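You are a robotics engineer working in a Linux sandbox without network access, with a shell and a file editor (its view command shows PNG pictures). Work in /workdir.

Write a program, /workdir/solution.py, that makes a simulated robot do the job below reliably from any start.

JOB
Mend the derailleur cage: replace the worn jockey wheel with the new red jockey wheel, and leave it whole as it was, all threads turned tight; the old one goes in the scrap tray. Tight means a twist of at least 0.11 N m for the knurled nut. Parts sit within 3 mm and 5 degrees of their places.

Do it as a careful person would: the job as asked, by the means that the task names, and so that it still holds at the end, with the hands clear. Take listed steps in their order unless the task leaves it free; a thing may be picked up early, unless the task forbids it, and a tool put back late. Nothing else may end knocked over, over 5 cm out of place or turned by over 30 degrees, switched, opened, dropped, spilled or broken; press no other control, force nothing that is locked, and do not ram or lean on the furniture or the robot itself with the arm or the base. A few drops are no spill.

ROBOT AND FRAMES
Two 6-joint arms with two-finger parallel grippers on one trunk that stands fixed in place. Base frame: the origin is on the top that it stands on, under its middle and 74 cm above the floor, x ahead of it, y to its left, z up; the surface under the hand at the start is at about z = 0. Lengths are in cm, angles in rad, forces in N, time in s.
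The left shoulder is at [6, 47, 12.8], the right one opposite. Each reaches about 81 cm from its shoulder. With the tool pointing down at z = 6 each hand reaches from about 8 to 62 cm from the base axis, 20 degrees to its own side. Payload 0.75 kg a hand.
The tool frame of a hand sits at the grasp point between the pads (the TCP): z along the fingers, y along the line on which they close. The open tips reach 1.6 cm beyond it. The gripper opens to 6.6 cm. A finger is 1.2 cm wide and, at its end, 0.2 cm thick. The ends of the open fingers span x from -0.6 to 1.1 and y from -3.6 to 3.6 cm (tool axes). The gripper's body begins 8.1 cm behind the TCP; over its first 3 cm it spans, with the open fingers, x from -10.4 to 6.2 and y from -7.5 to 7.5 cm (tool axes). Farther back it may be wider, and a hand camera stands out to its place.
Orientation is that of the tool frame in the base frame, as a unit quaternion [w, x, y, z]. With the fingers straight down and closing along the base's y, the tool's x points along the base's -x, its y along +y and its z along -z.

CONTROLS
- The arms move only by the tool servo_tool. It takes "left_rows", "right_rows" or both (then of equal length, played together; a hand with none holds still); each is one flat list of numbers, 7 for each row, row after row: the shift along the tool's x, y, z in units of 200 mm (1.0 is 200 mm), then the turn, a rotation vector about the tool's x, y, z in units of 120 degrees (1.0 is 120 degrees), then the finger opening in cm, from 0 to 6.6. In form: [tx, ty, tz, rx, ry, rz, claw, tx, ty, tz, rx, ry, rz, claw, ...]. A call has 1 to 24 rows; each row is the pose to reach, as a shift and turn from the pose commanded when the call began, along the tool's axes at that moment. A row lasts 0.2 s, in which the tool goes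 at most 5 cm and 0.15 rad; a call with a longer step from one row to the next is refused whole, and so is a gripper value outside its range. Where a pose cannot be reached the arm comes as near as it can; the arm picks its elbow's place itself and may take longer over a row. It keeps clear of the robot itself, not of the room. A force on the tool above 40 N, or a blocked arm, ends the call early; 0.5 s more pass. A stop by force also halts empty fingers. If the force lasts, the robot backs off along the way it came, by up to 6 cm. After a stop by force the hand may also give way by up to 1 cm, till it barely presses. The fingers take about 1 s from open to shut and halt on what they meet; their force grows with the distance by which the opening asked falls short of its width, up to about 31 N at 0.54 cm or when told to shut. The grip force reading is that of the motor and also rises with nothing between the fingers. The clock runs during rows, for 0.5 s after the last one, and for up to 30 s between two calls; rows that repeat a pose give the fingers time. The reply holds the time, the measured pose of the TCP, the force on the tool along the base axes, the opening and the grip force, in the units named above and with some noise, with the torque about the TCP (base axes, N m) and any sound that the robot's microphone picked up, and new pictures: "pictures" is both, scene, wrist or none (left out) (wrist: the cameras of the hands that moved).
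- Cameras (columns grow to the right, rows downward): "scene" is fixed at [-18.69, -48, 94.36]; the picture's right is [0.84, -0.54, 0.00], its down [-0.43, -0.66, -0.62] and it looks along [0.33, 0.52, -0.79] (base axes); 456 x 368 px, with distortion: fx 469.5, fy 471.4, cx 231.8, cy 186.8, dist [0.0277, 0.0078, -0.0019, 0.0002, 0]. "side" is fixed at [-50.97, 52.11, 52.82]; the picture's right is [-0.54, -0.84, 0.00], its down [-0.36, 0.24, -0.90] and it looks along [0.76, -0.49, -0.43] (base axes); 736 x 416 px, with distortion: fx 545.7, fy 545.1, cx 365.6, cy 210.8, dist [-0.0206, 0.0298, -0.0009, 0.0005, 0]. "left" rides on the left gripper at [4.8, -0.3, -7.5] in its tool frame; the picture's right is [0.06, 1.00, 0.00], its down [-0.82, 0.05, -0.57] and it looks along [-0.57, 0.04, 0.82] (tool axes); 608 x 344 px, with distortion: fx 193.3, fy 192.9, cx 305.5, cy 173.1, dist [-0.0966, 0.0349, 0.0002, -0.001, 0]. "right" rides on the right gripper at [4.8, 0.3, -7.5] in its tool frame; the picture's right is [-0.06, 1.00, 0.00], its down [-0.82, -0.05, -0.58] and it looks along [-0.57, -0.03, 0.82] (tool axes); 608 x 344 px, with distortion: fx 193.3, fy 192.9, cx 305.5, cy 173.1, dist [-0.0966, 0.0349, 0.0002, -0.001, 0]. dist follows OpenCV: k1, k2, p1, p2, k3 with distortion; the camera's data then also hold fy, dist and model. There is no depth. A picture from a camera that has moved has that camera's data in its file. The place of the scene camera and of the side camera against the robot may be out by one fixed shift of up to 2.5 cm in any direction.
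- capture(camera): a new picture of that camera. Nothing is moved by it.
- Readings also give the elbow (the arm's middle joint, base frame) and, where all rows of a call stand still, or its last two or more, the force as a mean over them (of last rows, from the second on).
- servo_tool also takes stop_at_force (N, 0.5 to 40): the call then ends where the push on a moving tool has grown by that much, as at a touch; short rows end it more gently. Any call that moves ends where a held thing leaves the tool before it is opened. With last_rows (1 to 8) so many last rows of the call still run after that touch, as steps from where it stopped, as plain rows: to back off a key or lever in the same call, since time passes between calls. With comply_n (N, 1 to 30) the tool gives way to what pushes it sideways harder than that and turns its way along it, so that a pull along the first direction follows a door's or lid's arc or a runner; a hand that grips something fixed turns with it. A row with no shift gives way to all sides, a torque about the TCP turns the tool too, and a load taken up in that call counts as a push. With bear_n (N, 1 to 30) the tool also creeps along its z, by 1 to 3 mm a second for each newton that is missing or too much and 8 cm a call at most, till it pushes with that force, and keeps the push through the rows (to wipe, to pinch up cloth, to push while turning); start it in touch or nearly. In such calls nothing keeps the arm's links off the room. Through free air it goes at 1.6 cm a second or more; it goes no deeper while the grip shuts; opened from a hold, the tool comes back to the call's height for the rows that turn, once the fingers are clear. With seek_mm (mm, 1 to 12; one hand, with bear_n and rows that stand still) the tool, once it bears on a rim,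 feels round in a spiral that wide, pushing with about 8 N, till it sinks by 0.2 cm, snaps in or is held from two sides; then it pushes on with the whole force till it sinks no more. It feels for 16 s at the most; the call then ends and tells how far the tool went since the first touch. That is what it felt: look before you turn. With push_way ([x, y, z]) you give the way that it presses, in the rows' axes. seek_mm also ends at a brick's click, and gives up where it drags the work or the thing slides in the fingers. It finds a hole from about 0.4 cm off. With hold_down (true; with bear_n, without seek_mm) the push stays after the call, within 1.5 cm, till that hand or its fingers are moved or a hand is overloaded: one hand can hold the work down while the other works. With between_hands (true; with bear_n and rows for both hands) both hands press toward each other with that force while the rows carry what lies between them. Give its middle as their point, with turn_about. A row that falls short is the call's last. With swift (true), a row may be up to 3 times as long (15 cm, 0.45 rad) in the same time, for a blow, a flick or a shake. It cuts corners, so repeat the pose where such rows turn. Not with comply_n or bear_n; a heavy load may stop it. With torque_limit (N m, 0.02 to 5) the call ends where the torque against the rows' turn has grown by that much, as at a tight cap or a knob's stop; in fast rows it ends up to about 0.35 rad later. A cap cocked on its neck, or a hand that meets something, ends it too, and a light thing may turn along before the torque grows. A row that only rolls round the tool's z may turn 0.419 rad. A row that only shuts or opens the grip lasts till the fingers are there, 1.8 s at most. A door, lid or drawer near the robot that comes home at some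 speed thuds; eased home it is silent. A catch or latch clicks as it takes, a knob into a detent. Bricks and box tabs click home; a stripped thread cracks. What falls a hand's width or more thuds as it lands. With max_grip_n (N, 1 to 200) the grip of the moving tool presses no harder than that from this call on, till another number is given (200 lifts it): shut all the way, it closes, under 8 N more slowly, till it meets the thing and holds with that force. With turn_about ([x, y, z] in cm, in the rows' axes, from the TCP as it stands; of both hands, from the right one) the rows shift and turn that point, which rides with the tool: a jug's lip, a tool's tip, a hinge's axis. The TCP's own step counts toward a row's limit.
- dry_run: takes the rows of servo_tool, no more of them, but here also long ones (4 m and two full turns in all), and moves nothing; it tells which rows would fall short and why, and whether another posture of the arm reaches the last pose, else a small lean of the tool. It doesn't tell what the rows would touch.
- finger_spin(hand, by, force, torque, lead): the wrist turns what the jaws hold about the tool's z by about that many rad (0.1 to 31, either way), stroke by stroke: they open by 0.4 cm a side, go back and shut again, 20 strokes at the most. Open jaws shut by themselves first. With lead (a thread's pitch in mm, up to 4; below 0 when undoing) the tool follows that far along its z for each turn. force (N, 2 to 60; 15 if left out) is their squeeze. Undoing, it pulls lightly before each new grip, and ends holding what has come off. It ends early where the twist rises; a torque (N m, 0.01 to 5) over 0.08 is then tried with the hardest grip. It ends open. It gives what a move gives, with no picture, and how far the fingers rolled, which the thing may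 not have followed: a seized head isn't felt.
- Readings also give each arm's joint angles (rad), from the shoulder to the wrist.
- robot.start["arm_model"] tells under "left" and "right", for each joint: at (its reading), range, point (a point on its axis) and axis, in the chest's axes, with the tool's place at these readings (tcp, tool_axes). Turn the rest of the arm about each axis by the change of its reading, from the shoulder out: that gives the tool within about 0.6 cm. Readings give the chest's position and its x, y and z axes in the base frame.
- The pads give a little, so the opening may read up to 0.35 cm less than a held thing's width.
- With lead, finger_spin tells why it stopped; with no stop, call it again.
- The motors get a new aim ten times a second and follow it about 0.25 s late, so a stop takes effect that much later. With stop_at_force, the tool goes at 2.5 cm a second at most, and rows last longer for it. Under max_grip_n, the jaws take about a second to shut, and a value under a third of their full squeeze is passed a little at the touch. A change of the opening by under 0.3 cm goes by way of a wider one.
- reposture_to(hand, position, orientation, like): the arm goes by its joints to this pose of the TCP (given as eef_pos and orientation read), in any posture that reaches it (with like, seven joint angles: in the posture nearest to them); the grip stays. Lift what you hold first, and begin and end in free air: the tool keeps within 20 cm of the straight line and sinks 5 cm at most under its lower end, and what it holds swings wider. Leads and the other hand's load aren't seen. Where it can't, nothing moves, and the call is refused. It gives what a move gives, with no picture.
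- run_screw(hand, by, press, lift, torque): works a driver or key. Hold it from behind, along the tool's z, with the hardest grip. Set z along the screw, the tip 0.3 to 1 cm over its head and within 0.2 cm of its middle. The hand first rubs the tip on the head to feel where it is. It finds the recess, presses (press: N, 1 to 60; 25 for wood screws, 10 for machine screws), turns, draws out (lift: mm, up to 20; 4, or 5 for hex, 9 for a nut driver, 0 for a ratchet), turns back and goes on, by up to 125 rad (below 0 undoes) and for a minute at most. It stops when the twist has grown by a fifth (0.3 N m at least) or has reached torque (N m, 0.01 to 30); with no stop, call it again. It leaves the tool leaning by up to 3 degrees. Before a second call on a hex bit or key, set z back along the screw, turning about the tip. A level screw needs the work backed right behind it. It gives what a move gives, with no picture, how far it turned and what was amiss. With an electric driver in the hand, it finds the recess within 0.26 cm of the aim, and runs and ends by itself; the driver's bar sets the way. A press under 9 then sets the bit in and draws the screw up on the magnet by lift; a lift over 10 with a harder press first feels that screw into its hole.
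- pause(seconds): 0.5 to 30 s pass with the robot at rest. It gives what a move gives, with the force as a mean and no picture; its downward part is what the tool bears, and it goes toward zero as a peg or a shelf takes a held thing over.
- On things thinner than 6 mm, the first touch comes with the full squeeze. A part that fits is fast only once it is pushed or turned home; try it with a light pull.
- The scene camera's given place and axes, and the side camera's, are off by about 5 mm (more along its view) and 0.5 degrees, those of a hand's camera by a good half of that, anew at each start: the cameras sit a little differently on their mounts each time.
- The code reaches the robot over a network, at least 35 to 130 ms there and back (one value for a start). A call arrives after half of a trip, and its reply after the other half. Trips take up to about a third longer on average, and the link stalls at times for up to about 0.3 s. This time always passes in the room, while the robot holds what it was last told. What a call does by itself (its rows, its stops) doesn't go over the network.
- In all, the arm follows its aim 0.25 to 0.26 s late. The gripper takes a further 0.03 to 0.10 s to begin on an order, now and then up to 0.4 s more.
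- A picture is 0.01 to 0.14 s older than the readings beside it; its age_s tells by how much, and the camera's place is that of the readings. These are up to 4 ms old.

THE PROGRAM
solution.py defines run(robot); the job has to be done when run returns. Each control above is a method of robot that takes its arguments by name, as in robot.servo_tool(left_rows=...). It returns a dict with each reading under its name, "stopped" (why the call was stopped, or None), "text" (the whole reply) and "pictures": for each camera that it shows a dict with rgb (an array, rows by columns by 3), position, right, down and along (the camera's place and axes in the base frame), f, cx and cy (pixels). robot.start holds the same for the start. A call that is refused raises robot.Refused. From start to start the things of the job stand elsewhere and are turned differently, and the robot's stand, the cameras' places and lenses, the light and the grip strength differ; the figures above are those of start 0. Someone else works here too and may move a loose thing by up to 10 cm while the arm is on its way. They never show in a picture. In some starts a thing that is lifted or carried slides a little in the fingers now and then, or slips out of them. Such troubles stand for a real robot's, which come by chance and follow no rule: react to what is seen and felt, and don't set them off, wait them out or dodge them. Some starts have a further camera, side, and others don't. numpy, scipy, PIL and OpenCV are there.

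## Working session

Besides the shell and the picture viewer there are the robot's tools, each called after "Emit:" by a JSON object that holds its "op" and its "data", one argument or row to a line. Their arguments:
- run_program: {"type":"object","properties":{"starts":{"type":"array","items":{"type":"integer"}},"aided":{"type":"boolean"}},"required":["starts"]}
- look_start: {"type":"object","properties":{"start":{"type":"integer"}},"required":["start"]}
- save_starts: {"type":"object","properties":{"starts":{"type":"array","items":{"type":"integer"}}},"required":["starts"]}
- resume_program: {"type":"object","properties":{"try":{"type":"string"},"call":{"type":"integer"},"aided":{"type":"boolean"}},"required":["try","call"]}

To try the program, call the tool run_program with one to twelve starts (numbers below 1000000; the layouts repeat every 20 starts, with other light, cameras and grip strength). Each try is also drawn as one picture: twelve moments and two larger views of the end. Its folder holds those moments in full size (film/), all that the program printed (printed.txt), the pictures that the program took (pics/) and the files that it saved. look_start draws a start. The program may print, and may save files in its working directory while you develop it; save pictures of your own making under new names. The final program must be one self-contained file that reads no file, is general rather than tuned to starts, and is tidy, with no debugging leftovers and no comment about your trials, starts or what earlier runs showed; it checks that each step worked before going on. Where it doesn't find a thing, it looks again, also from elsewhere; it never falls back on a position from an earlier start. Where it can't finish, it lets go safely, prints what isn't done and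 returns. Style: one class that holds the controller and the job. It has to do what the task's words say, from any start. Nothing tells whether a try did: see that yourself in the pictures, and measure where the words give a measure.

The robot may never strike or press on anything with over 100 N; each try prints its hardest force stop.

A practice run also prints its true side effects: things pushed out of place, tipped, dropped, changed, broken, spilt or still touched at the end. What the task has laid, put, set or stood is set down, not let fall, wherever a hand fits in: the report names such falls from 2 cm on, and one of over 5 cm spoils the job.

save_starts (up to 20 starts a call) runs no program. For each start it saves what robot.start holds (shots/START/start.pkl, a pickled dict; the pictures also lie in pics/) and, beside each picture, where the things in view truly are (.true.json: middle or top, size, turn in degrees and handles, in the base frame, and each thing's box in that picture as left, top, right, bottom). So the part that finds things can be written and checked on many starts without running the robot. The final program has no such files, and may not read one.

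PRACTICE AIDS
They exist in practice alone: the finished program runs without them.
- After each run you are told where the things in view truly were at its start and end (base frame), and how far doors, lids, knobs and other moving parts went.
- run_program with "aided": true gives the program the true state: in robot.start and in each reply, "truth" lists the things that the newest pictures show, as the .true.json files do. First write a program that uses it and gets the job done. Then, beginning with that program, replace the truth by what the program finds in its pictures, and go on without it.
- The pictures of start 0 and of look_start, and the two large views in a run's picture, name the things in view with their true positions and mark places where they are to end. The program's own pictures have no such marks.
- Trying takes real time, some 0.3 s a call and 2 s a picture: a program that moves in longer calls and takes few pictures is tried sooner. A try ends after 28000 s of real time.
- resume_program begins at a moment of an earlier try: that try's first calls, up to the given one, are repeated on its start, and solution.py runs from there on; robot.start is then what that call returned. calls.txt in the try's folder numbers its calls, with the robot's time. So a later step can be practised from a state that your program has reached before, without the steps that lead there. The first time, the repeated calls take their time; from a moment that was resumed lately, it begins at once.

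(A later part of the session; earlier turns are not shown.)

```bash
cd /workdir && cat src/40_job.py
```

```text
    # ------------------------------------------------------------ finding things

    def travel(self, arm, goal, claw=None, within=1.5):
        """Go to the goal over the top of the cage and round the robot's trunk."""
        tool = self.tool(arm)
        if norm(gap(tool, goal)[:2]) > 1 or norm(gap(tool, goal)[3:]) > 0.1:
            start, end = (nudged(frame, UP * max(CLEAR - frame[2, 3], 0)) for frame in (tool, goal))
            if tool[2, 3] < CLEAR - 0.5:
                self.move(arm, start, stride=1.5)
            way = gap(start, end)[:3]
            shares = np.linspace(0, 1, 11)
            outward = (start[:3, 3] + shares[:, None] * way - arm.base[:3, 3]) * [1, 1, 0]
            k = norm(outward).argmin()
            if norm(outward[k]) < min(13.5, *norm(outward[[0, -1]]) - 0.8):
                self.move(arm, hanging(start[:3, 3] + shares[k] * way + outward[k] * (15 / norm(outward[k]) - 1),
                                       yaw_of(start) + shares[k] * wrapped(yaw_of(end) - yaw_of(start))))
            self.move(arm, end, claw)
        if not self.move(arm, goal, claw, stride=1.5, rest=2) or norm(gap(self.tool(arm), goal)[:3]) > within:
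            raise RuntimeError(f"the {arm.name} hand did not get there")

    def easy_yaw(self, arm, place):
        """The yaw at which the wrist is in the middle of its range."""
        way = place - carry(arm.base, arm.chain.points[0])
        return np.arctan2(way[1], way[0])

    def free_yaw(self, arm, place, choices=None, trouble=lambda yaw: 0):
        """A yaw that is easy on the wrist and keeps the hand off the trunk and the back of the bench."""
        easy = self.easy_yaw(arm, place)
        liked = 0 if beyond_board(place) < 0 and choices is None else easy
        inward = (arm.base[:3, 3] - place)[:2]

        def awkwardness(yaw):
            body = carry(inv(arm.base) @ hanging(place, yaw), BODY)
            behind = norm(inward) < 16 and arm.side * (np.arctan2(inward[1], inward[0]) - yaw) > 0
            return (abs(yaw - liked) + max(0, 6.5 - norm(body[:, :2]).min()) ** 2 / 2 + 5 * behind
                    + max(0, body[:, 0].max() - 30) + trouble(yaw))

        return min(-arm.side * np.arange(-2, 11) * np.pi / 12 if choices is None else choices, key=awkwardness)

    def look_down(self, arm, place, yaw=None, height=CLEAR):
        """Put the camera nearly over a place and look."""
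        goal = hanging([*place[:2], height], self.free_yaw(arm, place) if yaw is None else yaw)
        self.travel(arm, goal @ pose([0.16 * (height + 7.5 - place[2]) - arm.mount[0, 3], 0, 0]),
                    None if arm.load else OPEN, within=6)
        return self.look(arm)

    def parking_place(self, arm, part):
        """A bare place near the cage with room for the part and the fingers."""
        if part.name == "nut":
            return np.array([5.8, part.stud[1] / 2 - 2, BOARD_TOP])
        cell = 0.25
        for centre in np.array([[4.0, -18, 0], [10, -8, 0], [8, -26, 0]]):
            points, colours, seen = plan_view(self.look_down(arm, centre, np.pi / 2, 18), centre, 20, cell)
            tint = warmth(cv2.blur(colours, (3, 3)))
            table = np.median(tint[seen & (tint < 0)])
            bare = (seen & (abs(tint - table) < 0.45 * abs(table)) & (beyond_board(points) > 0)).astype(np.uint8)
            if not part.round:
                bare = cv2.erode(bare, np.ones((int(7 / cell), 1)))
            room = cv2.distanceTransform(bare, cv2.DIST_L2, 5) * cell
            in_base = carry(inv(arm.base), points)
            fit = ((room > 3.4) & (norm(in_base) > 17) & (in_base[..., 0] < 25)
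                   & (abs(norm((in_base - arm.chain.points[0])[..., :2]) - 36) < 14))
            if fit.any():
                merit = 2 * np.minimum(room, 4.5) + 2 * np.minimum(norm(in_base), 22) - norm(points - STUDS[0])
                return points[fit][merit[fit].argmax()]
        raise RuntimeError("there is no room to put it down")

    def survey(self, arm, first=()):
        """Look at the bench from above, one stretch after another: yields each place with its view."""
        for place in [*first, *(np.array([x, arm.side * y, 0.0]) for x, y in LOOKOUTS)]:
            yield place, self.look_down(arm, place, height=18)

    def locate(self, arm, part):
        """Find a loose part, first where it was last seen and then all round."""
        if part.frame is not None and self.examine(arm, part, part.frame):
            return
        for place, view in self.survey(arm, [] if part.frame is None else [part.frame[:3, 3]]):
            guesses = spot_part(view, part, np.r_[place[:2], BOARD_TOP / 2], 16)
            guesses += [guess for guess in spot_part(view, part, UP * part.seat, 7) if abs(guess.frame[0, 3]) < 3]
            for guess in sorted(guesses, key=lambda guess: -guess.match)[:4]:
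                if guess.match > 0.6 and self.could_lie(arm, part, guess.frame) and self.examine(arm, part, guess.frame):
                    return
        raise RuntimeError(f"the {part.name} was not found")

    def could_lie(self, arm, part, frame):
        """False for places out of reach and for those of parts that look alike."""
        place = frame[:3, 3]
        in_base = carry(inv(arm.base), place)
        taken = [*STUDS, *(other.frame[:3, 3] for other in self.parts if other is not part and other.round)]
        return (norm((place - part.stud)[:2]) < 0.5 or not part.round or norm((taken - place)[:, :2]).min() > 1) \
            and in_base[0] < 36 and norm(in_base - arm.chain.points[0]) < 62 and -1 < place[2] < STUD_TOP + 0.6

    def examine(self, arm, part, frame):
        """Fix a part's height from two sides, and its pose with the hand ready above it."""
        def seen(view, reach):
            guesses = spot_part(view, part, frame[:3, 3], reach)
            return fit_part(view, part, guesses[0].frame).frame if guesses and guesses[0].match > 0.62 else None

        yaw, sights = self.grip_yaw(arm, part, frame), []
        aside = turn(UP * yaw)[:, 1]
        aside *= np.sign(aside @ (carry(arm.base, [18, 14 * arm.side, 0]) - frame[:3, 3]))
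        for shift in (5, 0):
            view = self.look_down(arm, frame[:3, 3] + shift * aside, yaw)
            frame = seen(view, 2.5)
            if frame is None:
                return False
            sights.append((view.camera[:3, 3], frame[:3, 3] + UP * part.height))
        place = frame[:3, 3] = crossing(sights) - UP * part.height
        out('triangulated', part.name, place)  # DEV
        if not self.could_lie(arm, part, frame):
            return False
        if norm((place - part.stud)[:2]) < 0.3 and place[2] > part.seat - 0.6:
            part.mounted = True
            part.frame = pose(part.stud + UP * (np.clip(place[2], part.seat, STUD_TOP) if part.name == "nut" else part.seat))
            return True
        for level in (BOARD_TOP,) if beyond_board(place) < 0 else (0, REST_TOP):
            if abs(place[2] - level) < 0.6:
                frame[2, 3] = level
        part.yaw = self.grip_yaw(arm, part, frame, view)
        self.travel(arm, hanging(frame[:3, 3] + UP * (part.height + TIP + 2.5), part.yaw), min(part.width + 2, OPEN))
        frame = seen(self.look(arm), 1.5)
        if frame is not None:
            part.frame = frame
        return frame is not None

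    def grip_yaw(self, arm, part, frame, view=None):
        """The yaw to take a part at; given a view, one where the ground beside it is bare."""
        place = frame[:3, 3]
        if not part.round:
            middle = -arm.side * np.pi / 3
            return self.free_yaw(arm, place, middle + wrapped(yaw_of(frame) + np.array([-0.5, 0.5]) * np.pi - middle))
        if view is None:
            return self.free_yaw(arm, place)
        ground = np.median(sample(view.image, project(view, ring(place, part.width / 2 + 0.7)[:1]))[0], axis=0)
        prints = [[x, side * (part.width / 2 + y), 0] for x in (-0.4, 0.3, 1.1) for y in (0.4, 0.8, 1.2) for side in (-1, 1)]

        def clutter(yaw):
            colours = sample(view.image, project(view, carry(hanging(place, yaw), [prints])))[0]
            return 8 * np.mean((abs(warmth(colours) - warmth(ground)) > 0.08) | (abs(dark(colours) - dark(ground)) > 2.5))

        return self.free_yaw(arm, place, trouble=clutter)

    def find_tray(self, arm):
        """The middle of the scrap tray's floor."""
        for place, view in self.survey(arm, self.trays[-1:]):
            for closer in (False, True):
                if closer:
                    view = self.look_down(arm, place, height=20)
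                points, colours, seen = plan_view(view, np.r_[place[:2], TRAY_TOP], 25, 0.25)
                count, labels, stats, _ = cv2.connectedComponentsWithStats(((brass(colours) > 0.7) & seen).astype(np.uint8))
                if count < 2 or stats[1:, -1].max() < 400:
                    break
                middle, size, _ = cv2.minAreaRect(points[labels == 1 + stats[1:, -1].argmax()][:, :2].astype(np.float32))
                place = np.r_[middle, TRAY_FLOOR]
                out('tray', place, size)  # DEV
                if np.all(abs(np.sort(size) - 2 * TRAY_HALF) < 2):
                    self.trays.append(place)
                    return place
        raise RuntimeError("the scrap tray was not found")

    def worn_stud(self, arm):
        """The stud whose wheel is not red."""
        for y in (0, -3, 3):
            view = self.look_down(arm, np.array([0, y, 6.0]), 0, 14)
            shares = [(red(sample(view.image, project(view, ring(stud + 5.8 * UP, 1.9)[:1]))) > 0.5).mean() for stud in STUDS]
            out('red shares', shares)  # DEV
            if np.ptp(shares) > 0.15:
                return STUDS[np.argmin(shares)]
        raise RuntimeError("the worn wheel was not told from the good one")

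    # ------------------------------------------------------------ handling

    def touch_down(self, arm, goal, beyond):
        """Go down by small steps till the tool bears on something, at most so far beyond the goal."""
        self.move(arm, nudged(goal, UP * 0.3), stride=0.5, touching=True)
        for depth in np.arange(-0.1, beyond + 0.6, 0.15):
            above = gap(goal, self.tool(arm))[2]
            if self.push(arm) > 4 and above > 0.2 - depth:
                return True
            if above < -beyond:
                break
            self.move(arm, nudged(goal, -UP * depth), stride=0.2, touching=True)
        return False

    def grip(self, arm, part, yaw):
        """Come down round a part, feel for the ground under a loose one, and shut the fingers."""
        def tips_at(height):
            return hanging(part.frame[:3, 3] + UP * (height + TIP), yaw)

        self.travel(arm, tips_at(part.bite + 1.4), min(part.width + 1.3, OPEN))
        self.settle(arm, tips_at(part.bite + 1.4), 0.15)
        if not part.mounted:
            ground = tips_at(0 if part.round else part.height)
            if self.touch_down(arm, ground, 0.3):
                out('ground', part.name, '%.2f' % gap(ground, self.tool(arm))[2])  # DEV
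                part.frame[2, 3] += min(gap(ground, self.tool(arm))[2], 0.35)
        self.move(arm, tips_at(part.bite + 0.05), stride=0.5, touching=True)
        self.settle(arm, tips_at(part.bite), 0.06)
        miss = gap(self.tool(arm), tips_at(part.bite))
        if norm(miss[:2]) > 0.3 or abs(miss[2]) > 0.4 * part.height:
            raise RuntimeError(f"the fingers did not get round the {part.name}")
        if not -0.4 < self.fingers(arm, 0) - part.width < 0.15:
            raise RuntimeError(f"the fingers did not shut on the {part.name}")
        self.take(arm, part)

    def take(self, arm, part):
        """Note that the fingers hold the part, and how."""
        tool = self.tool(arm)
        arm.load, arm.hold = part, inv(tool) @ upright(part.frame[:3, 3], yaw_of(tool) - np.pi / 2)
        arm.hold[1, 3] = 0

    def lift(self, arm, height):
        tool = self.tool(arm)
        self.move(arm, nudged(tool, UP), stride=0.3, touching=True)
        if self.push(arm) < -9 or not self.move(arm, nudged(tool, UP * height), stride=0.5):
            raise RuntimeError(f"the {arm.load.name} is stuck")
        arm.load.mounted = False

    def check_hold(self, arm):
        """See how the part lies in the fingers."""
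        part, tool, view = arm.load, self.tool(arm), self.look(arm)
        fit = fit_part(view, part, tool @ arm.hold)
        out('hold', part.name, gap(arm.hold, inv(tool) @ fit.frame) * [1, 1, 1, 57, 57, 57], fit.count, '%.2f %.2f' % (fit.share, fit.cover), true_hold(self, arm))  # DEV
        if fit.cover > 0.55:
            arm.hold = inv(tool) @ fit.frame
        return view

    def holding_at(self, arm, place, yaw):
        """The tool pose that brings the held part's foot level onto a place."""
        return upright(place, yaw - np.pi / 2) @ inv(arm.hold)

    def foot(self, arm):
        return (self.tool(arm) @ arm.hold)[:3, 3]

    def push(self, arm):
        return self.read(arm, "contact_force")[2]

    def let_go(self, arm):
        part, tool = arm.load, self.tool(arm)
        part.frame, arm.load = tool @ arm.hold, None
        self.move(arm, tool, touching=True)
        self.fingers(arm, min(part.width + 1.3, OPEN))
        self.move(arm, nudged(tool, UP * 3), stride=1.0)

    def set_down(self, arm, place):
        """Lower the held part till it stands on the place, and let go."""
        part = arm.load
        goal = self.holding_at(arm, place, self.grip_yaw(arm, part, pose(place)))
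        self.travel(arm, nudged(goal, UP * 4))
        self.move(arm, nudged(goal, UP * 0.6), stride=0.5, stop_at_force=14)
        self.settle(arm, nudged(goal, UP * 0.6), 0.2)
        if self.foot(arm)[2] > place[2] + 1:
            raise RuntimeError("something is in the way")
        self.touch_down(arm, goal, 0.6)
        self.let_go(arm)
        part.frame[2, 3] = place[2]

    def slide_on(self, arm, place, yaw):
        """Lower the held part over the stud onto its place, backing off and aiming anew where it catches."""
        part = arm.load
        self.travel(arm, self.holding_at(arm, np.r_[place[:2], STUD_TOP + 1], yaw))
        self.sight_board(arm, self.check_hold(arm))
        level, catches = STUD_TOP + 0.15, 0
        while catches < 24:
            aim = place + 0.045 * np.sqrt(max(catches - 2, 0)) * turn(UP * 2.4 * catches)[0]
            self.settle(arm, self.holding_at(arm, np.r_[aim[:2], level], yaw), 0.05 if level > STUD_TOP else 0.08)
            level = max(level - 0.45, place[2] - 0.1)
            self.move(arm, self.holding_at(arm, np.r_[aim[:2], level], yaw), stride=0.15, touching=True)
            reached = self.foot(arm)[2]
            out('peck', part.name, catches, self.foot(arm) - place, '%.2f' % (level - place[2]), self.read(arm, 'contact_force'))  # DEV
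            if reached < place[2] + 0.12:
                return
            if self.push(arm) > 3.5:
                level, catches = reached + 0.15, catches + 1
                self.move(arm, self.holding_at(arm, np.r_[aim[:2], level], yaw))
        raise RuntimeError(f"the {part.name} does not go over the stud")

    # ------------------------------------------------------------ steps of the job

    def grip_nut(self, arm, nut, yaw, back=0.0):
        goal = hanging(nut.frame[:3, 3] + UP * (nut.bite + TIP), yaw) @ pose([back, 0, 0])
        self.move(arm, goal, stride=0.5)
        self.settle(arm, goal, 0.06 if back else 0.09)
        if not -0.6 < self.fingers(arm, 0.7) - nut.width < 0.15:
            raise RuntimeError("the fingers did not shut on the nut")

    def wrench(self, arm, nut, way):
        """Give a nut a short, strong turn; true if it withstood the twist that counts as tight.

        Pressed into the notch between the fingers' edges, it takes more twist than between their pads.
        """
        self.grip_nut(arm, nut, self.easy_yaw(arm, nut.stud) - 0.1 - 0.25 * way, 0.55)
        press = np.array([-0.7, -0.4 * way, -0.1, 0, 0, 0])
        self.servo(arm, [press / 2, press])
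        withstood = way < 0 and not self.roll(arm, -0.5, pace=0.1, torque_limit=TIGHT)
        if withstood or way > 0:
            self.roll(arm, -0.3 if withstood else 0.5, pace=0.15)
        self.servo(arm, [-press / 2, -press])
        self.fingers(arm, 3.0)
        return withstood

    def unscrew(self, arm, nut):
        """Slacken a nut and turn it back, half a turn at a time, till a light pull lifts it."""
        self.travel(arm, hanging(nut.stud + UP * CLEAR), 3.0)
        self.sight_board(arm, self.look(arm))
        for _ in range(8):
            self.grip_nut(arm, nut, 0)
            if self.roll(arm, 0.6, pace=0.1, torque_limit=SNUG):
                break
            self.fingers(arm, 3.0)
            for _ in range(2):
                self.wrench(arm, nut, 1)
        else:
            raise RuntimeError("the nut does not come loose")
        for _ in range(24):
            self.fingers(arm, 3.0)
            self.roll_to(arm, 0)
            self.grip_nut(arm, nut, 0)
            self.roll(arm, np.pi, PITCH / 2)
            nut.frame[2, 3] = min(nut.frame[2, 3] + PITCH / 2, STUD_TOP)
            if nut.frame[2, 3] > STUD_TOP - 0.1 and self.comes_up(arm, nut):
                return
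        raise RuntimeError("the nut does not come off")

    def roll_to(self, arm, yaw):
        self.roll(arm, yaw - np.pi / 2 - wrapped(yaw_of(self.tool(arm)) - np.pi / 2))

    def comes_up(self, arm, nut):
        """Pull lightly on a gripped nut."""
        tool = self.tool(arm)
        for pull in (0.35, 0.7, 1.0):
            self.move(arm, nudged(tool, UP * pull), touching=True)
            if self.push(arm) < -7:
                break
            if self.tool(arm)[2, 3] > tool[2, 3] + 0.35:
                nut.frame[2, 3] += gap(tool, self.tool(arm))[2]
                nut.mounted = False
                self.take(arm, nut)
                return True
        arm.load, nut.mounted = None, True
        self.move(arm, nudged(tool, -UP * 0.05), touching=True)
        return False

    def take_off(self, arm, part):
        """Take a part off its stud, or pick it up where it lies."""
        if not part.mounted:
            self.locate(arm, part)
        if not part.mounted:
            self.grip(arm, part, part.yaw)
        elif part.name == "nut":
            self.unscrew(arm, part)
        else:
            yaw = 0 if part.round else np.pi / 2
            self.travel(arm, hanging(part.stud + UP * CLEAR, yaw), min(part.width + 1.3, OPEN))
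            self.sight_board(arm, self.look(arm))
            self.grip(arm, part, yaw)
        self.lift(arm, min(STUD_TOP + 1.8 - part.frame[2, 3], 4.2))
        self.check_hold(arm)

    def put_aside(self, part):
        place = self.parking_place(self.right, part)
        self.take_off(self.right, part)
        self.set_down(self.right, place)

    def step_back(self, arm):
        """Take an arm out of the other's way."""
        self.travel(arm, arm.base @ hanging([16, arm.side * 27, 20], -arm.side))

    def scrap(self, wheel):
        arm = self.left
        self.step_back(self.right)
        self.find_tray(arm)
        self.take_off(arm, wheel)
        self.set_down(arm, self.find_tray(arm))
        tray = self.find_tray(arm)
        if not self.lies_at(self.look_down(arm, tray), wheel, tray, 3.5):
            raise RuntimeError("the worn wheel is not seen in the tray")
        self.step_back(arm)

    def lies_at(self, view, part, place, within):
        out('lies', part.name, [(round(float(g.match), 2), g.frame[:3, 3] - place) for g in spot_part(view, part, place, within + 1)])  # DEV
        return any(guess.match > 0.6 and norm(guess.frame[:3, 3] - place) < within
                   for guess in spot_part(view, part, place, within + 1))

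    def put_on(self, part):
        arm, place, yaw = self.right, part.stud + UP * part.seat, 0 if part.round else np.pi / 2
        self.take_off(arm, part)
        self.slide_on(arm, place, yaw)
        self.let_go(arm)
        if not self.lies_at(self.look_down(arm, place, 0), part, place, 0.3):
            raise RuntimeError(f"the {part.name} is not seen in its place")
        part.mounted = True

    def start_nut(self, arm, nut):
        """Set a nut on its stud and turn it till it withstands a pull."""
        top, sweep = nut.stud + UP * STUD_TOP, np.pi + 0.8
        self.travel(arm, self.holding_at(arm, top + UP, np.pi))
        for _ in range(6):
            self.sight_board(arm, self.check_hold(arm))
            self.settle(arm, self.holding_at(arm, top + 0.15 * UP, np.pi), 0.05, 20)
            for depth in (0.1, 0.25, 0.4):
                self.move(arm, self.holding_at(arm, top - depth * UP, np.pi), stride=0.1, touching=True)
                if self.push(arm) > 4:
                    break
            out('nut at', self.foot(arm) - top)  # DEV
            self.roll(arm, -sweep, pace=0.25)
            nut.frame = pose(np.r_[top[:2], self.foot(arm)[2]])
            if not self.comes_up(arm, nut):
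                nut.frame = pose(top - UP * PITCH / 2)
                self.fingers(arm, 3.0)
                return
            self.roll_to(arm, np.pi)
        raise RuntimeError("the nut does not take the thread")

    def screw_on(self, nut):
        """Run a nut down till it is snug, then wrench it till it has twice withstood the full twist."""
        arm = self.right
        if nut.mounted:
            self.travel(arm, hanging(nut.stud + UP * CLEAR, np.pi), 3.0)
        else:
            self.take_off(arm, nut)
            self.start_nut(arm, nut)
        for _ in range(24):
            self.roll_to(arm, np.pi)
            self.grip_nut(arm, nut, np.pi)
            snug = not self.roll(arm, -np.pi, -PITCH / 2, pace=0.2, torque_limit=SNUG)
            turned = abs(wrapped(yaw_of(self.tool(arm)) - np.pi))
            nut.frame[2, 3] = max(nut.frame[2, 3] - PITCH * turned / (2 * np.pi), nut.seat)
            self.fingers(arm, 3.0)
            if snug and turned < 1:
                break
        else:
            raise RuntimeError("the nut does not come snug")
        out('snug at', nut.frame[2, 3] - nut.seat)  # DEV
        if nut.frame[2, 3] > nut.seat + 0.25:
            self.take_off(arm, nut)
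            raise RuntimeError("the nut jammed above its seat")
        proofs = 0
        for _ in range(12):
            proofs += self.wrench(arm, nut, -1)
            self.look(arm); out('wrenched', proofs, truth('nut'))  # DEV
            if proofs == 2:
                self.move(arm, nudged(self.tool(arm), UP * 3), stride=1.0)
                return
        raise RuntimeError("the nut does not come tight")

    def get_ready(self):
        """Calibrate both arms and make sure that everything for the job is there."""
        for arm in (self.left, self.right):
            place = carry(inv(arm.base), self.tool(arm)[:3, 3])
            self.move(arm, arm.base @ hanging([20, place[1], max(place[2], 27)]))
            self.step_back(arm)
        for arm in (self.left, self.right):
            self.get_bearings(arm)
            self.step_back(arm)
        stud = self.worn_stud(self.right)
        self.parts = [make_part("nut", place) for place in STUDS] + [make_part("cage plate", np.zeros(3))]
        self.parts += [make_part(name, stud) for name in ("dust cover", "bearing seal", "worn wheel", "new wheel")]
        new = self.parts[-1]
        new.mounted, new.frame = False, None
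        self.locate(self.right, new)

    def recover(self):
        """After a mishap: let go of what is fast, set down what is loose, and get clear of the work."""
        for arm in (self.left, self.right):
            tool = self.tool(arm)
            if arm.load and arm.load.mounted:
                self.let_go(arm)
            elif not arm.load and arm.claw < 1:
                self.fingers(arm, min(self.read(arm, "gripper_width") + 1.3, OPEN))
            if tool[2, 3] < CLEAR - 0.5:
                self.move(arm, nudged(tool, UP * (CLEAR - tool[2, 3])), stride=0.5)
            self.look(arm); out(truth('nut', 'plate', 'seal', 'cover', 'wheel'))  # DEV
            if arm.load:
                self.set_down(arm, self.parking_place(arm, arm.load))
        self.step_back(self.left)

    def attempt(self, what, step, *things, tries=6):
        for count in range(tries):
            try:
                if count:
                    self.recover()
                step(*things)
                return True
            except (RuntimeError, self.robot.Refused) as mishap:
                print(len(LOG), end=' '); out('MISHAP', what, mishap)  # DEV
                print(f"Trouble while trying to {what}: {mishap}.")
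        return False

    def run(self):
        if not self.attempt("find the cage and the new wheel", self.get_ready, tries=3):
            print("Not done: nothing has been touched, the worn wheel is still in the cage.")
            return
        *nuts, plate, cover, seal, worn, new = self.parts
        steps = [(f"take the {part.name} off", self.put_aside, part) for part in (*nuts, plate, cover, seal)]
        steps += [("put the worn wheel in the scrap tray", self.scrap, worn)]
        steps += [(f"put the {part.name} on", self.put_on, part) for part in (new, seal, cover, plate)]
        steps += [("screw a nut on tight", self.screw_on, nut) for nut in nuts]
        while steps and self.attempt(*steps[0]):
            steps.pop(0)
        self.attempt("let go", self.recover, tries=2)
        self.attempt("get the hands clear", self.step_back, self.right, tries=2)
        print("Not done: " + "; ".join(step[0] for step in steps) if steps else "The cage is mended.")
```

```bash
cd /workdir && cat src/90_dev.py dev/sub.py dev/rep.sh dev/lib.py v/m.py
```

```text
# ======== development wrapper
import pickle, time, traceback
np.set_printoptions(precision=2, suppress=True, linewidth=220)
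LOG = []
def out(*a): print(*a, file=open('out.txt', 'a'))
class Proxy:
    def __init__(s, r): s._r = r; s.start = r.start; s.Refused = r.Refused; s.job = None; LOG.append(dict(r.start, tag='start', fn='start'))
    def __getattr__(s, n):
        f = getattr(s._r, n)
        def call(**k):
            o = f(**k); st = [x.name for x in traceback.extract_stack()[:-1]]; st = st[len(st) - st[::-1].index('run'):]
            e = dict(o, tag='/'.join(x for x in st if x not in ('servo', 'experiment')), fn=n, args=k); LOG.append(e); j = s.job
            h = k.get('hand') or k.get('camera') or ('left' if 'left_rows' in k else 'right' if 'right_rows' in k else s.h); s.h = h
            if j and h in ('left', 'right'):
                a = getattr(j, h); old = j.reply
                if 't' in o and h + '_eef_pos' in o: j.reply = o
                T = j.tool(a); e.update(load=a.load and a.load.name, hold=a.hold, tool=T, camera=T @ a.mount, gains=a.gains, hand=h, lag=a.lag.copy(), q=j.angles(a), w=float(j.read(a, 'gripper_width')))
                if n != 'capture':
                    extra = [l for l in o['text'].split('\n') if not l.startswith(('left', 'right', 'chest', 't:'))]
                    out(len(LOG) - 1, e['tag'][-40:], h[0], o.get('t'), T[:3, 3], 'tilt', np.degrees(T[:2, 2]).round(1), 'yaw %.0f' % np.degrees(yaw_of(T)), 'F', j.read(a, 'contact_force'), 'Mz', j.read(a, 'moment')[2],
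                        'w', e['w'], 'g', j.read(a, 'gripper_force'), {x: y for x, y in k.items() if 'rows' not in x} or '', *[x[:110] for x in extra])
                else: out(len(LOG) - 1, 'PIC', e['tag'][-40:])
                j.reply = old
            return o
        return call
def truth(*names):
    for e in LOG[::-1]:
        if e.get('truth') and e.get('pictures'):
            return [(t['name'], t['centre'], t['yaw'], t['tilt']) for t in e['truth'] if 'centre' in t and any(n in t['name'] for n in names)]
def true_hold(j, a):
    o = np.array([12, round(inv(j.right.base)[1, 3] / 5) * 5, 0]); T = j.tool(a); p = a.load; key = p.name.split()[-1]
    c = [t for t in LOG[-1].get('truth') or [] if key in t['name'] and 'centre' in t and norm(t['centre'] - o - T[:3, 3]) < 3]
    return ('true', carry(inv(T), c[0]['centre'] - o - UP * (p.height if p.round else 1.3) / 2) - a.hold[:3, 3], c[0]['tilt']) if c else ''
def run(robot):
    p = Proxy(robot); t0 = time.process_time()
    try:
        p.job = j = CageMender(p)
        experiment(j) if 'experiment' in globals() else j.run()
    except Exception:
        traceback.print_exc(); out(traceback.format_exc())
    finally:
        print('calls', len(LOG), 'pics', sum(bool(e.get('pictures')) for e in LOG), 'cpu %.0f' % (time.process_time() - t0))
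        pickle.dump(LOG, open('log.pkl', 'wb'))
def sub(f,a,b):
    f='/workdir/src/'+f; s=open(f).read(); assert s.count(a)==1,(s.count(a),a); open(f,'w').write(s.replace(a,b))

import re
def method(f,name,new):
    p='/workdir/src/'+f; s=open(p).read()
    m=re.search(r'^    def '+name+r'\(.*?(?=^    def |^    # ---|\Z)',s,re.S|re.M); assert m,name
    new=new.strip('\n')+'\n\n' if new else ''
    open(p,'w').write((s[:m.start()]+new+s[m.end():]).rstrip('\n')+'\n')
#!/bin/bash
# rep.sh RUN pattern
for d in /workdir/runs/$1_start*; do echo "== $(basename $d)"; grep -E "^($2)" $d/out.txt | cut -c1-${3:-200}; done
import pickle,glob,sys
exec(''.join(open(f).read() for f in sorted(glob.glob('/workdir/src/[1-8]*.py'))))
np.set_printoptions(precision=2,suppress=True,linewidth=200)
def load(r): return pickle.load(open(glob.glob(f'/workdir/runs/{r}' if '_start' in r else f'/workdir/runs/{r}*')[0]+'/log.pkl','rb'))
def V(e): return make_view(e['pictures'][e['hand']],e['camera'],e['gains'])
def plan(e,c,reach,S=380,grid=.5,gain=1.3):
    v=V(e); P,C,_=plan_view(v,np.array(c,float),reach,2*reach/(S-1)); im=np.clip(C[:S,:S,::-1]*gain,0,255).astype('u1').copy()
    for a in np.arange(-int(reach/grid),int(reach/grid)+1)*grid:
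        k=int(round((a/reach+1)/2*(S-1))); l=6 if abs(a-round(a))<1e-6 else 3
        cv2.line(im,(k,S//2-l),(k,S//2+l),(0,255,255)); cv2.line(im,(S//2-l,k),(S//2+l,k),(0,255,255))
    return im
def grid(ims,cols,f='a'):
    ims=list(ims)
    while len(ims)%cols: ims.append(ims[0]*0)
    cv2.imwrite(f'/workdir/v/{f}.png',np.vstack([np.hstack(ims[i:i+cols]) for i in range(0,len(ims),cols)]))
def overlay(v,fit,S=300,text='',pad=12):
    d=fit.drawn; d=d[in_frame(v,d,-20)]; c=(d.max(0)+d.min(0))/2; r=np.ptp(d,axis=0).max()/2+pad; k=S/2/r
    im=cv2.warpAffine(np.clip(v.image[...,::-1]*1.3,0,255).astype('u1'),np.array([[k,0,S/2-k*c[0]],[0,k,S/2-k*c[1]]]),(S,S),flags=cv2.INTER_CUBIC)
    for p,f,u in zip(fit.drawn,fit.fits,fit.usable): cv2.circle(im,tuple(((p-c)*k+S/2).round().astype(int).tolist()),1,(255,255,0) if f else (255,0,255) if u else (0,0,0),-1)
    cv2.putText(im,text,(3,12),0,.4,(0,255,255)); return im
def V(e):
    v=make_view(e['pictures'][e['hand']],e['camera'],e['gains']); mask_fingers(v,e['tool'],e['w']); return v
import sys,pickle,cv2,numpy as np,glob
# usage: m.py run cols scale x0,y0,x1,y1 idx...
run,cols,sc,box=sys.argv[1:5]; idx=[int(a) for a in sys.argv[5:]]
L=pickle.load(open(glob.glob(f'/workdir/runs/{run}' if '_start' in run else f'/workdir/runs/{run}*')[0]+'/log.pkl','rb')); cols=int(cols); sc=float(sc)
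if not idx: idx=[i for i,e in enumerate(L) if i and e.get('pictures')]
ims=[]
for i in idx:
    while not L[i].get('pictures'): i-=1
    im=list(L[i]['pictures'].values())[0]['rgb'][...,::-1]
    if box!='-':
        x0,y0,x1,y1=map(int,box.split(',')); im=im[y0:y1,x0:x1]
    im=cv2.resize(im,None,fx=sc,fy=sc,interpolation=cv2.INTER_CUBIC)
    if ims: im=cv2.resize(im,ims[0].shape[1::-1])
    cv2.putText(im,f"{i} {L[i]['tag'][-30:]}",(3,14),0,0.45,(0,255,255),1); ims.append(im)
while len(ims)%cols: ims.append(ims[0]*0)
cv2.imwrite('/workdir/v/a.png',np.vstack([np.hstack(ims[i:i+cols]) for i in range(0,len(ims),cols)]))
```

```bash
cd /workdir && ls runs/026_start8 && cat runs/026_start8/printed.txt && awk '$1>=470 && $1<=560 || $1 !~ /^[0-9]+$/' runs/026_start8/out.txt | awk '/^470 /{p=1} p' | head -120 | cut -c1-230
```

```text
calls.txt
film
film.png
log.pkl
out.txt
pics
printed.txt
solution.py
482 Trouble while trying to put the worn wheel in the scrap tray: the worn wheel slipped out of the fingers.
501 Trouble while trying to put the worn wheel in the scrap tray: the left hand did not get there.
520 Trouble while trying to put the worn wheel in the scrap tray: the left hand did not get there.
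542 Trouble while trying to put the worn wheel in the scrap tray: the fingers did not shut on the worn wheel.
562 Trouble while trying to put the worn wheel in the scrap tray: the left hand did not get there.
586 Trouble while trying to put the worn wheel in the scrap tray: the fingers did not get round the worn wheel.
Not done: put the worn wheel in the scrap tray; put the new wheel on; put the bearing seal on; put the dust cover on; put the cage plate on; screw a nut on tight; screw a nut on tight
calls 593 pics 73 cpu 14
470 attempt/scrap/take_off/grip/settle/move l 613.8 [ 0.06 -4.25  6.77] tilt [-0.1 -0.1] yaw -0 F [0.2 0.3 1.1] Mz -0.03 w 6.59 g 0.0 
471 attempt/scrap/take_off/grip/settle/move l 614.8 [ 0.16 -4.13  6.6 ] tilt [0.2 0. ] yaw 0 F [ 0.1 -1.2  0.1] Mz -0.04 w 6.59 g 0.1 
472 attempt/scrap/take_off/grip/settle/move l 615.8 [ 0.09 -4.22  6.93] tilt [0.2 0.2] yaw 0 F [ 0.   4.1 -0.5] Mz -0.02 w 6.59 g 0.2 
473 attempt/scrap/take_off/grip/settle/move l 616.7 [-0.01 -4.27  6.62] tilt [ 0.1 -0.3] yaw 0 F [-0.8 -3.3  0.5] Mz 0.0 w 6.59 g 0.1 
474 attempt/scrap/take_off/grip/settle/move l 617.7 [-0.05 -4.17  6.62] tilt [0.1 0.2] yaw 0 F [-0.3  0.4 -0.8] Mz 0.01 w 6.59 g 0.0 
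475 attempt/scrap/take_off/grip/settle/move l 618.6 [-0.04 -4.21  6.72] tilt [0.1 0. ] yaw -0 F [ 0.1 -3.2  0. ] Mz 0.01 w 6.59 g 0.1 
476 attempt/scrap/take_off/grip/fingers l 620.3 [-0.12 -4.19  6.76] tilt [-0.3  0. ] yaw -0 F [-0.6 -0.8 -0.3] Mz 0.04 w 5.29 g 32.9 
477 attempt/scrap/take_off/lift/move l 621.9 [-0.14 -4.14  7.31] tilt [-0.4  0.4] yaw -0 F [-0.8 -1.1 -2.8] Mz 0.04 w 5.29 g 32.9 
478 attempt/scrap/take_off/lift/move l 624.3 [-0.09 -4.27 10.84] tilt [-0.2  0. ] yaw -0 F [ 0.7 -3.9 -0.3] Mz -0.04 w 5.29 g 32.7 
479 PIC attempt/scrap/take_off/check_hold/look
hold worn wheel [ 0.01 -0.04  0.   -0.   -0.   -0.  ] 22 0.61 0.61 ('true', array([-0.07, -0.03,  0.  ]), 0)
480 p/find_tray/survey/look_down/travel/move l 625.3 [-0.07 -4.23 11.32] tilt [-0.2  0.2] yaw -0 F [ 0.5  0.5 -1.5] Mz -0.03 w 5.29 g 33.4 
481 p/find_tray/survey/look_down/travel/move l 628.2 [ 0.06 24.5  17.64] tilt [ 0.1 -0.5] yaw -68 F [-0.4  0.9 -1.5] Mz -0.05 w 0.18 g 0.1  heard: thud stopped in row 12 (left hand): the held thing left the tool; the commanded pos
MISHAP put the worn wheel in the scrap tray the worn wheel slipped out of the fingers
482 attempt/recover/fingers l 629.4 [ 0.09 24.36 17.64] tilt [ 0.1 -0.5] yaw -68 F [-0.3  1.2 -1. ] Mz -0.03 w 1.51 g 0.1 
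483 PIC attempt/recover/look
[('red jockey wheel', [12.0, 4.2, 5.4], -90.0, 0), ('bearing seal', [12.0, 4.2, 6.0], -90.0, 0), ('dust cover', [12.0, 4.2, 6.4], -90.0, 0), ('red jockey wheel', [10.0, -26.8, 2.2], -73.0, 0), ('bearing seal', [11.5, -16.7, 0.2], 
484 PIC attempt/recover/look
[('red jockey wheel', [12.0, 4.2, 5.4], -90.0, 0), ('bearing seal', [12.0, 4.2, 6.0], -90.0, 0), ('red jockey wheel', [10.0, -26.8, 2.2], -73.0, 0), ('bearing seal', [11.5, -16.7, 0.2], -15.0, 0), ('dust cover', [21.9, -15.5, 0.2]
485 attempt/recover/step_back/travel/move l 630.7 [ 3.73 26.96 20.11] tilt [0.3 0. ] yaw -57 F [-0.8 -0.5 -1.9] Mz -0.03 w 1.51 g 0.0 
486 attempt/recover/step_back/travel/move l 631.9 [ 3.97 27.11 20.24] tilt [-0.2  0.5] yaw -57 F [-1.9  1.6 -1.6] Mz 0.04 w 1.51 g 0.2 
487 attempt/scrap/step_back/travel/move r 633.0 [  4.06 -26.57  20.29] tilt [-0.   0.2] yaw 57 F [0.7 0.9 1.5] Mz 0.06 w 3.96 g 0.0 
488 p/find_tray/survey/look_down/travel/move l 634.4 [ 0.36 27.41 18.31] tilt [ 0.1 -0.7] yaw -74 F [ 1.2 -1.5  1.3] Mz 0.06 w 6.59 g 0.0 
489 p/find_tray/survey/look_down/travel/move l 635.6 [ 0.1  27.43 17.92] tilt [-0.1  0.3] yaw -75 F [ 1.  -0.1  1.3] Mz -0.01 w 6.59 g 0.1 
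490 PIC pt/scrap/find_tray/survey/look_down/look
tray [ 0.  28.   0.4] (12.5, 9.5)
491 off/locate/examine/look_down/travel/move l 637.0 [ 5.25 24.07 11.11] tilt [-0.2  0.5] yaw -75 F [-0.9 -0.2  1.3] Mz 0.07 w 6.59 g 0.0 
492 off/locate/examine/look_down/travel/move l 638.2 [ 5.23 24.21 11.28] tilt [-0.4  0.3] yaw -75 F [ 0.7 -1.8 -1.1] Mz 0.0 w 6.59 g 0.0 
493 PIC p/take_off/locate/examine/look_down/look
494 off/locate/examine/look_down/travel/move l 639.7 [-1.36 23.37 11.59] tilt [-0.   0.1] yaw -75 F [ 1.6 -2.6  0.1] Mz -0.03 w 6.59 g 0.1 
495 off/locate/examine/look_down/travel/move l 640.8 [-1.47 23.25 11.47] tilt [-0.  -0.1] yaw -75 F [0.  1.5 0.3] Mz -0.01 w 6.59 g 0.0 
496 PIC p/take_off/locate/examine/look_down/look
triangulated worn wheel [-1.66 24.64  0.46]
497 crap/take_off/locate/examine/travel/move l 642.3 [-1.68 24.57 11.58] tilt [ 0.1 -0.1] yaw -60 F [ 1.1 -2.3 -0.5] Mz -0.03 w 6.59 g 0.1 
498 crap/take_off/locate/examine/travel/move l 644.3 [-1.71 24.56  4.79] tilt [0.1 0.1] yaw -60 F [-0.1  0.7  7.8] Mz 0.0 w 6.59 g 0.1 
499 PIC tempt/scrap/take_off/locate/examine/look
500 attempt/scrap/take_off/grip/travel/move l 645.5 [-1.66 23.9   4.74] tilt [-0.2 -1.8] yaw -60 F [ 0.2 -2.   3.4] Mz 0.02 w 6.59 g 0.1  stops so far: 1, the hardest at 50 N stopped in row 3 (left hand): the force on the tool pas
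MISHAP put the worn wheel in the scrap tray the left hand did not get there
501 attempt/recover/move l 649.1 [-1.7  24.11 11.39] tilt [-0.4 -1. ] yaw -60 F [-1.  -0.2 -2.3] Mz -0.01 w 6.59 g 0.1  stops so far: 1, the hardest at 50 N
502 PIC attempt/recover/look
[('red jockey wheel', [12.0, 4.2, 5.4], -90.0, 0), ('bearing seal', [12.0, 4.2, 6.0], -90.0, 0), ('dust cover', [12.0, 4.2, 6.4], -90.0, 0), ('red jockey wheel', [10.0, -26.8, 2.2], -73.0, 0), ('bearing seal', [11.5, -16.7, 0.2], 
503 PIC attempt/recover/look
[('red jockey wheel', [12.0, 4.2, 5.4], -90.0, 0), ('bearing seal', [12.0, 4.2, 6.0], -90.0, 0), ('dust cover', [12.0, 4.2, 6.4], -90.0, 0), ('red jockey wheel', [10.0, -26.8, 2.2], -73.0, 0), ('bearing seal', [11.5, -16.7, 0.2], 
504 attempt/recover/step_back/travel/move l 650.9 [ 3.87 27.2  20.07] tilt [0.2 0.4] yaw -57 F [-0.1 -0.3 -2. ] Mz 0.0 w 6.59 g 0.2  stops so far: 1, the hardest at 50 N
505 attempt/recover/step_back/travel/move l 652.0 [ 4.   27.21 20.14] tilt [0.1 0.4] yaw -57 F [-2.4  2.  -1.6] Mz 0.04 w 6.59 g 0.0  stops so far: 1, the hardest at 50 N
506 attempt/scrap/step_back/travel/move r 653.2 [  4.01 -26.76  20.38] tilt [0.2 0.4] yaw 58 F [-0.1  0.8 -1.7] Mz -0.05 w 3.96 g 0.0  stops so far: 1, the hardest at 50 N
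507 p/find_tray/survey/look_down/travel/move l 654.6 [ 0.23 27.54 18.31] tilt [-0.1 -0.5] yaw -75 F [ 0.5 -2.2  0.3] Mz 0.05 w 6.59 g 0.0  stops so far: 1, the hardest at 50 N
508 p/find_tray/survey/look_down/travel/move l 655.7 [ 0.02 27.49 17.88] tilt [-0.2  0.1] yaw -75 F [-0.2 -0.3  1.7] Mz -0.03 w 6.59 g 0.1  stops so far: 1, the hardest at 50 N
509 PIC pt/scrap/find_tray/survey/look_down/look
tray [ 0.12 27.38  0.4 ] (12.75, 9.75)
510 off/locate/examine/look_down/travel/move l 657.2 [ 3.51 24.1  11.37] tilt [-0.1  0.4] yaw -75 F [-1.3  0.1  2. ] Mz 0.04 w 6.59 g 0.1  stops so far: 1, the hardest at 50 N
511 off/locate/examine/look_down/travel/move l 658.3 [ 3.75 24.21 11.46] tilt [0.1 0.1] yaw -75 F [ 0.7 -2.2 -0.1] Mz 0.04 w 6.59 g 0.0  stops so far: 1, the hardest at 50 N
512 PIC p/take_off/locate/examine/look_down/look
513 off/locate/examine/look_down/travel/move l 659.6 [-1.28 22.69 11.42] tilt [-0.1  0.2] yaw -75 F [ 0.9  2.3 -0.3] Mz -0.06 w 6.59 g 0.1  stops so far: 1, the hardest at 50 N
514 off/locate/examine/look_down/travel/move l 660.8 [-1.35 22.4  11.47] tilt [-0.1  0.2] yaw -75 F [ 0.6  2.5 -1.2] Mz -0.08 w 6.59 g 0.1  stops so far: 1, the hardest at 50 N
515 PIC p/take_off/locate/examine/look_down/look
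triangulated worn wheel [-1.75 24.04  0.39]
516 crap/take_off/locate/examine/travel/move l 663.9 [-1.96 23.79 11.74] tilt [ 0.  -0.5] yaw -150 F [-0.1 -2.3 -0.6] Mz 0.02 w 6.59 g 0.1  stops so far: 1, the hardest at 50 N
517 crap/take_off/locate/examine/travel/move l 665.8 [-1.95 24.12  4.83] tilt [0.  0.1] yaw -151 F [-1.   0.1  3.3] Mz 0.03 w 6.59 g 0.1  stops so far: 1, the hardest at 50 N
518 PIC tempt/scrap/take_off/locate/examine/look
519 attempt/scrap/take_off/grip/travel/move l 667.2 [-1.81 23.08  4.65] tilt [ 0.2 -2.5] yaw -150 F [ 0.7 -0.3  4.2] Mz 0.05 w 6.59 g 0.0  stops so far: 2, the hardest at 50 N stopped in row 4 (left hand): the force on the tool pa
MISHAP put the worn wheel in the scrap tray the left hand did not get there
520 attempt/recover/move l 670.8 [-1.88 23.3  11.47] tilt [ 0.2 -2.5] yaw -150 F [ 0.  -0.1 -1.4] Mz -0.02 w 6.59 g 0.0  stops so far: 2, the hardest at 50 N
521 PIC attempt/recover/look
[('red jockey wheel', [12.0, 4.2, 5.4], -90.0, 0), ('bearing seal', [12.0, 4.2, 6.0], -90.0, 0), ('red jockey wheel', [10.0, -26.8, 2.2], -73.0, 0), ('bearing seal', [11.5, -16.7, 0.2], -15.0, 0), ('dust cover', [21.9, -15.5, 0.2]
522 PIC attempt/recover/look
[('red jockey wheel', [12.0, 4.2, 5.4], -90.0, 0), ('bearing seal', [12.0, 4.2, 6.0], -90.0, 0), ('red jockey wheel', [10.0, -26.8, 2.2], -73.0, 0), ('bearing seal', [11.5, -16.7, 0.2], -15.0, 0), ('dust cover', [21.9, -15.5, 0.2]
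523 attempt/recover/step_back/travel/move l 674.5 [ 3.86 27.13 20.37] tilt [ 0.2 -0.2] yaw -57 F [ 0.2  0.5 -0.8] Mz -0.08 w 6.59 g 0.1  stops so far: 2, the hardest at 50 N
524 attempt/recover/step_back/travel/move l 675.7 [ 3.96 27.11 20.14] tilt [-0.4  0.5] yaw -57 F [-0.2 -0.3  0.2] Mz -0.08 w 6.59 g 0.1  stops so far: 2, the hardest at 50 N
525 attempt/scrap/step_back/travel/move r 676.9 [  4.09 -26.69  20.17] tilt [-0.1 -0.3] yaw 58 F [1.5 0.7 1.9] Mz 0.02 w 3.96 g 0.1  stops so far: 2, the hardest at 50 N
526 p/find_tray/survey/look_down/travel/move l 678.2 [ 0.36 26.95 18.26] tilt [ 0.  -0.2] yaw -75 F [ 1.5 -1.8  1.1] Mz 0.02 w 6.59 g 0.1  stops so far: 2, the hardest at 50 N
527 p/find_tray/survey/look_down/travel/move l 679.4 [ 0.27 26.8  17.87] tilt [-0.1  0.1] yaw -75 F [-0.2 -0.4  1. ] Mz 0.0 w 6.59 g 0.1  stops so far: 2, the hardest at 50 N
528 PIC pt/scrap/find_tray/survey/look_down/look
tray [ 0.25 26.38  0.4 ] (12.5, 9.75)
529 off/locate/examine/look_down/travel/move l 680.9 [ 3.29 23.87 11.27] tilt [-0.1  0.3] yaw -75 F [-1.1  0.1  0.9] Mz 0.03 w 6.59 g 0.0  stops so far: 2, the hardest at 50 N
530 off/locate/examine/look_down/travel/move l 682.0 [ 3.37 23.88 11.26] tilt [-0.   0.3] yaw -75 F [-0.5  0.9 -0.5] Mz 0.0 w 6.59 g 0.2  stops so far: 2, the hardest at 50 N
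531 PIC p/take_off/locate/examine/look_down/look
532 off/locate/examine/look_down/travel/move l 683.3 [-1.15 21.45 11.25] tilt [-0.1  0.4] yaw -75 F [ 0.1  2.9 -1.8] Mz -0.06 w 6.59 g 0.0  stops so far: 2, the hardest at 50 N
533 off/locate/examine/look_down/travel/move l 684.5 [-1.22 21.49 11.45] tilt [-0.1  0.3] yaw -75 F [ 1.1  0.1 -0.9] Mz -0.06 w 6.59 g 0.1  stops so far: 2, the hardest at 50 N
534 PIC p/take_off/locate/examine/look_down/look
triangulated worn wheel [-1.51 23.06  0.56]
535 crap/take_off/locate/examine/travel/move l 686.0 [-1.6  22.81 11.73] tilt [ 0.2 -0.3] yaw -90 F [ 0.4 -2.8  0.4] Mz 0.06 w 6.59 g 0.0  stops so far: 2, the hardest at 50 N
536 crap/take_off/locate/examine/travel/move l 688.0 [-1.7  23.21  4.77] tilt [-0.   0.7] yaw -91 F [-0.2 -0.2  2.6] Mz 0.04 w 6.59 g 0.2  stops so far: 2, the hardest at 50 N
537 PIC tempt/scrap/take_off/locate/examine/look
538 attempt/scrap/take_off/grip/travel/move l 689.5 [-1.49 22.83  3.01] tilt [-0.1  0.3] yaw -90 F [-0.4 -0.7  1.5] Mz 0.02 w 6.59 g 0.1  stops so far: 2, the hardest at 50 N
539 empt/scrap/take_off/grip/touch_down/move l 690.9 [-1.47 22.85  2.21] tilt [-0.   0.1] yaw -90 F [-2.3  4.2 21.6] Mz 0.18 w 6.59 g 0.1  stops so far: 2, the hardest at 50 N
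ground worn wheel 0.58
540 attempt/scrap/take_off/grip/move l 691.8 [-1.46 22.84  2.21] tilt [ 0.1 -0.1] yaw -90 F [-1.7  1.8 17.4] Mz 0.15 w 6.59 g 0.0  stops so far: 2, the hardest at 50 N
541 attempt/scrap/take_off/grip/fingers l 697.6 [-1.45 22.74  2.22] tilt [ 0.1 -0.5] yaw -90 F [-0.9  2.1 15.4] Mz -0.04 w 5.62 g 33.3  stops so far: 2, the hardest at 50 N
MISHAP put the worn wheel in the scrap tray the fingers did not shut on the worn wheel
542 attempt/recover/fingers l 700.4 [-1.36 22.76  2.24] tilt [ 0.4 -0.3] yaw -90 F [-0.2  0.   0.3] Mz -0.03 w 6.59 g 0.1  stops so far: 2, the hardest at 50 N
543 attempt/recover/move l 705.1 [-1.5  22.89 11.26] tilt [-0.1 -0.1] yaw -90 F [-0.8  0.  -1.4] Mz 0.03 w 6.59 g 0.0  stops so far: 2, the hardest at 50 N
544 PIC attempt/recover/look
[('red jockey wheel', [12.0, 4.2, 5.4], -90.0, 0), ('bearing seal', [12.0, 4.2, 6.0], -90.0, 0), ('dust cover', [12.0, 4.2, 6.4], -90.0, 0), ('red jockey wheel', [10.0, -26.8, 2.2], -73.0, 0), ('bearing seal', [11.5, -16.7, 0.2], 
545 PIC attempt/recover/look
[('red jockey wheel', [12.0, 4.2, 5.4], -90.0, 0), ('bearing seal', [12.0, 4.2, 6.0], -90.0, 0), ('dust cover', [12.0, 4.2, 6.4], -90.0, 0), ('red jockey wheel', [10.0, -26.8, 2.2], -73.0, 0), ('bearing seal', [11.5, -16.7, 0.2], 
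546 attempt/recover/step_back/travel/move l 707.1 [ 3.96 27.46 20.09] tilt [-0.3 -0.2] yaw -57 F [-0.1  0.8 -2.6] Mz -0.05 w 6.59 g 0.1  stops so far: 2, the hardest at 50 N
547 attempt/recover/step_back/travel/move l 708.2 [ 4.09 27.22 20.27] tilt [-0.3  0.4] yaw -56 F [ 0.7  2.6 -1.5] Mz -0.03 w 6.59 g 0.2  stops so far: 2, the hardest at 50 N
548 attempt/scrap/step_back/travel/move r 709.4 [  4.02 -26.71  20.34] tilt [0.2 0.2] yaw 57 F [-0.2 -0.9 -2.1] Mz 0.05 w 3.96 g 0.0  stops so far: 2, the hardest at 50 N
549 p/find_tray/survey/look_down/travel/move l 710.8 [ 0.49 25.77 18.4 ] tilt [ 0.5 -0.8] yaw -75 F [0.9 0.  1.9] Mz 0.06 w 6.59 g 0.0  stops so far: 2, the hardest at 50 N
550 p/find_tray/survey/look_down/travel/move l 712.0 [ 0.37 25.82 17.97] tilt [-0.  -0.2] yaw -75 F [ 0.3 -0.2  0.6] Mz 0.0 w 6.59 g 0.0  stops so far: 2, the hardest at 50 N
551 PIC pt/scrap/find_tray/survey/look_down/look
tray [ 0.88 26.25  0.4 ] (12.75, 9.75)
552 off/locate/examine/look_down/travel/move l 713.4 [ 3.57 22.76 11.69] tilt [-0.1  0.1] yaw -75 F [-0.7 -0.1  1.3] Mz 0.03 w 6.59 g 0.0  stops so far: 2, the hardest at 50 N
553 off/locate/examine/look_down/travel/move l 714.6 [ 3.77 22.66 11.33] tilt [-0.1  0.3] yaw -75 F [-0.1  0.2  0.6] Mz 0.05 w 6.59 g 0.1  stops so far: 2, the hardest at 50 N
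554 PIC p/take_off/locate/examine/look_down/look
555 off/locate/examine/look_down/travel/move l 715.9 [-0.81 21.28 11.42] tilt [-0.1 -0.2] yaw -75 F [-0.1 -0.2 -1.4] Mz -0.04 w 6.59 g 0.1  stops so far: 2, the hardest at 50 N
556 off/locate/examine/look_down/travel/move l 717.0 [-0.85 21.27 11.44] tilt [ 0.2 -0. ] yaw -75 F [ 0.2 -0.4 -2. ] Mz -0.04 w 6.59 g 0.1  stops so far: 2, the hardest at 50 N
557 PIC p/take_off/locate/examine/look_down/look
triangulated worn wheel [-1.27 22.81  0.52]
558 crap/take_off/locate/examine/travel/move l 719.8 [-1.4  22.75 11.67] tilt [-0.  0.] yaw -135 F [ 0.9 -2.8  0. ] Mz 0.02 w 6.59 g 0.0  stops so far: 2, the hardest at 50 N
559 crap/take_off/locate/examine/travel/move l 721.7 [-1.39 22.88  4.77] tilt [0.  0.4] yaw -135 F [-1.9 -1.   3.7] Mz 0.01 w 6.59 g 0.1  stops so far: 2, the hardest at 50 N
560 PIC tempt/scrap/take_off/locate/examine/look
MISHAP put the worn wheel in the scrap tray the left hand did not get there
[('red jockey wheel', [12.0, 4.2, 5.4], -90.0, 0), ('bearing seal', [12.0, 4.2, 6.0], -90.0, 0), ('red jockey wheel', [10.0, -26.8, 2.2], -73.0, 0), ('bearing seal', [11.5, -16.7, 0.2], -15.0, 0), ('dust cover', [21.9, -15.5, 0.2]
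[('red jockey wheel', [12.0, 4.2, 5.4], -90.0, 0), ('bearing seal', [12.0, 4.2, 6.0], -90.0, 0), ('red jockey wheel', [10.0, -26.8, 2.2], -73.0, 0), ('bearing seal', [11.5, -16.7, 0.2], -15.0, 0), ('dust cover', [21.9, -15.5, 0.2]
tray [ 1.   26.12  0.4 ] (12.75, 9.75)
triangulated worn wheel [-1.15 22.86  1.  ]
ground worn wheel 2.11
MISHAP put the worn wheel in the scrap tray the fingers did not get round the worn wheel
```

```bash
cd /workdir && python3 v/m.py 026_start8 3 0.8 - 478 486 492 497 500 503 506 512 520
```

```text
(no output)
```

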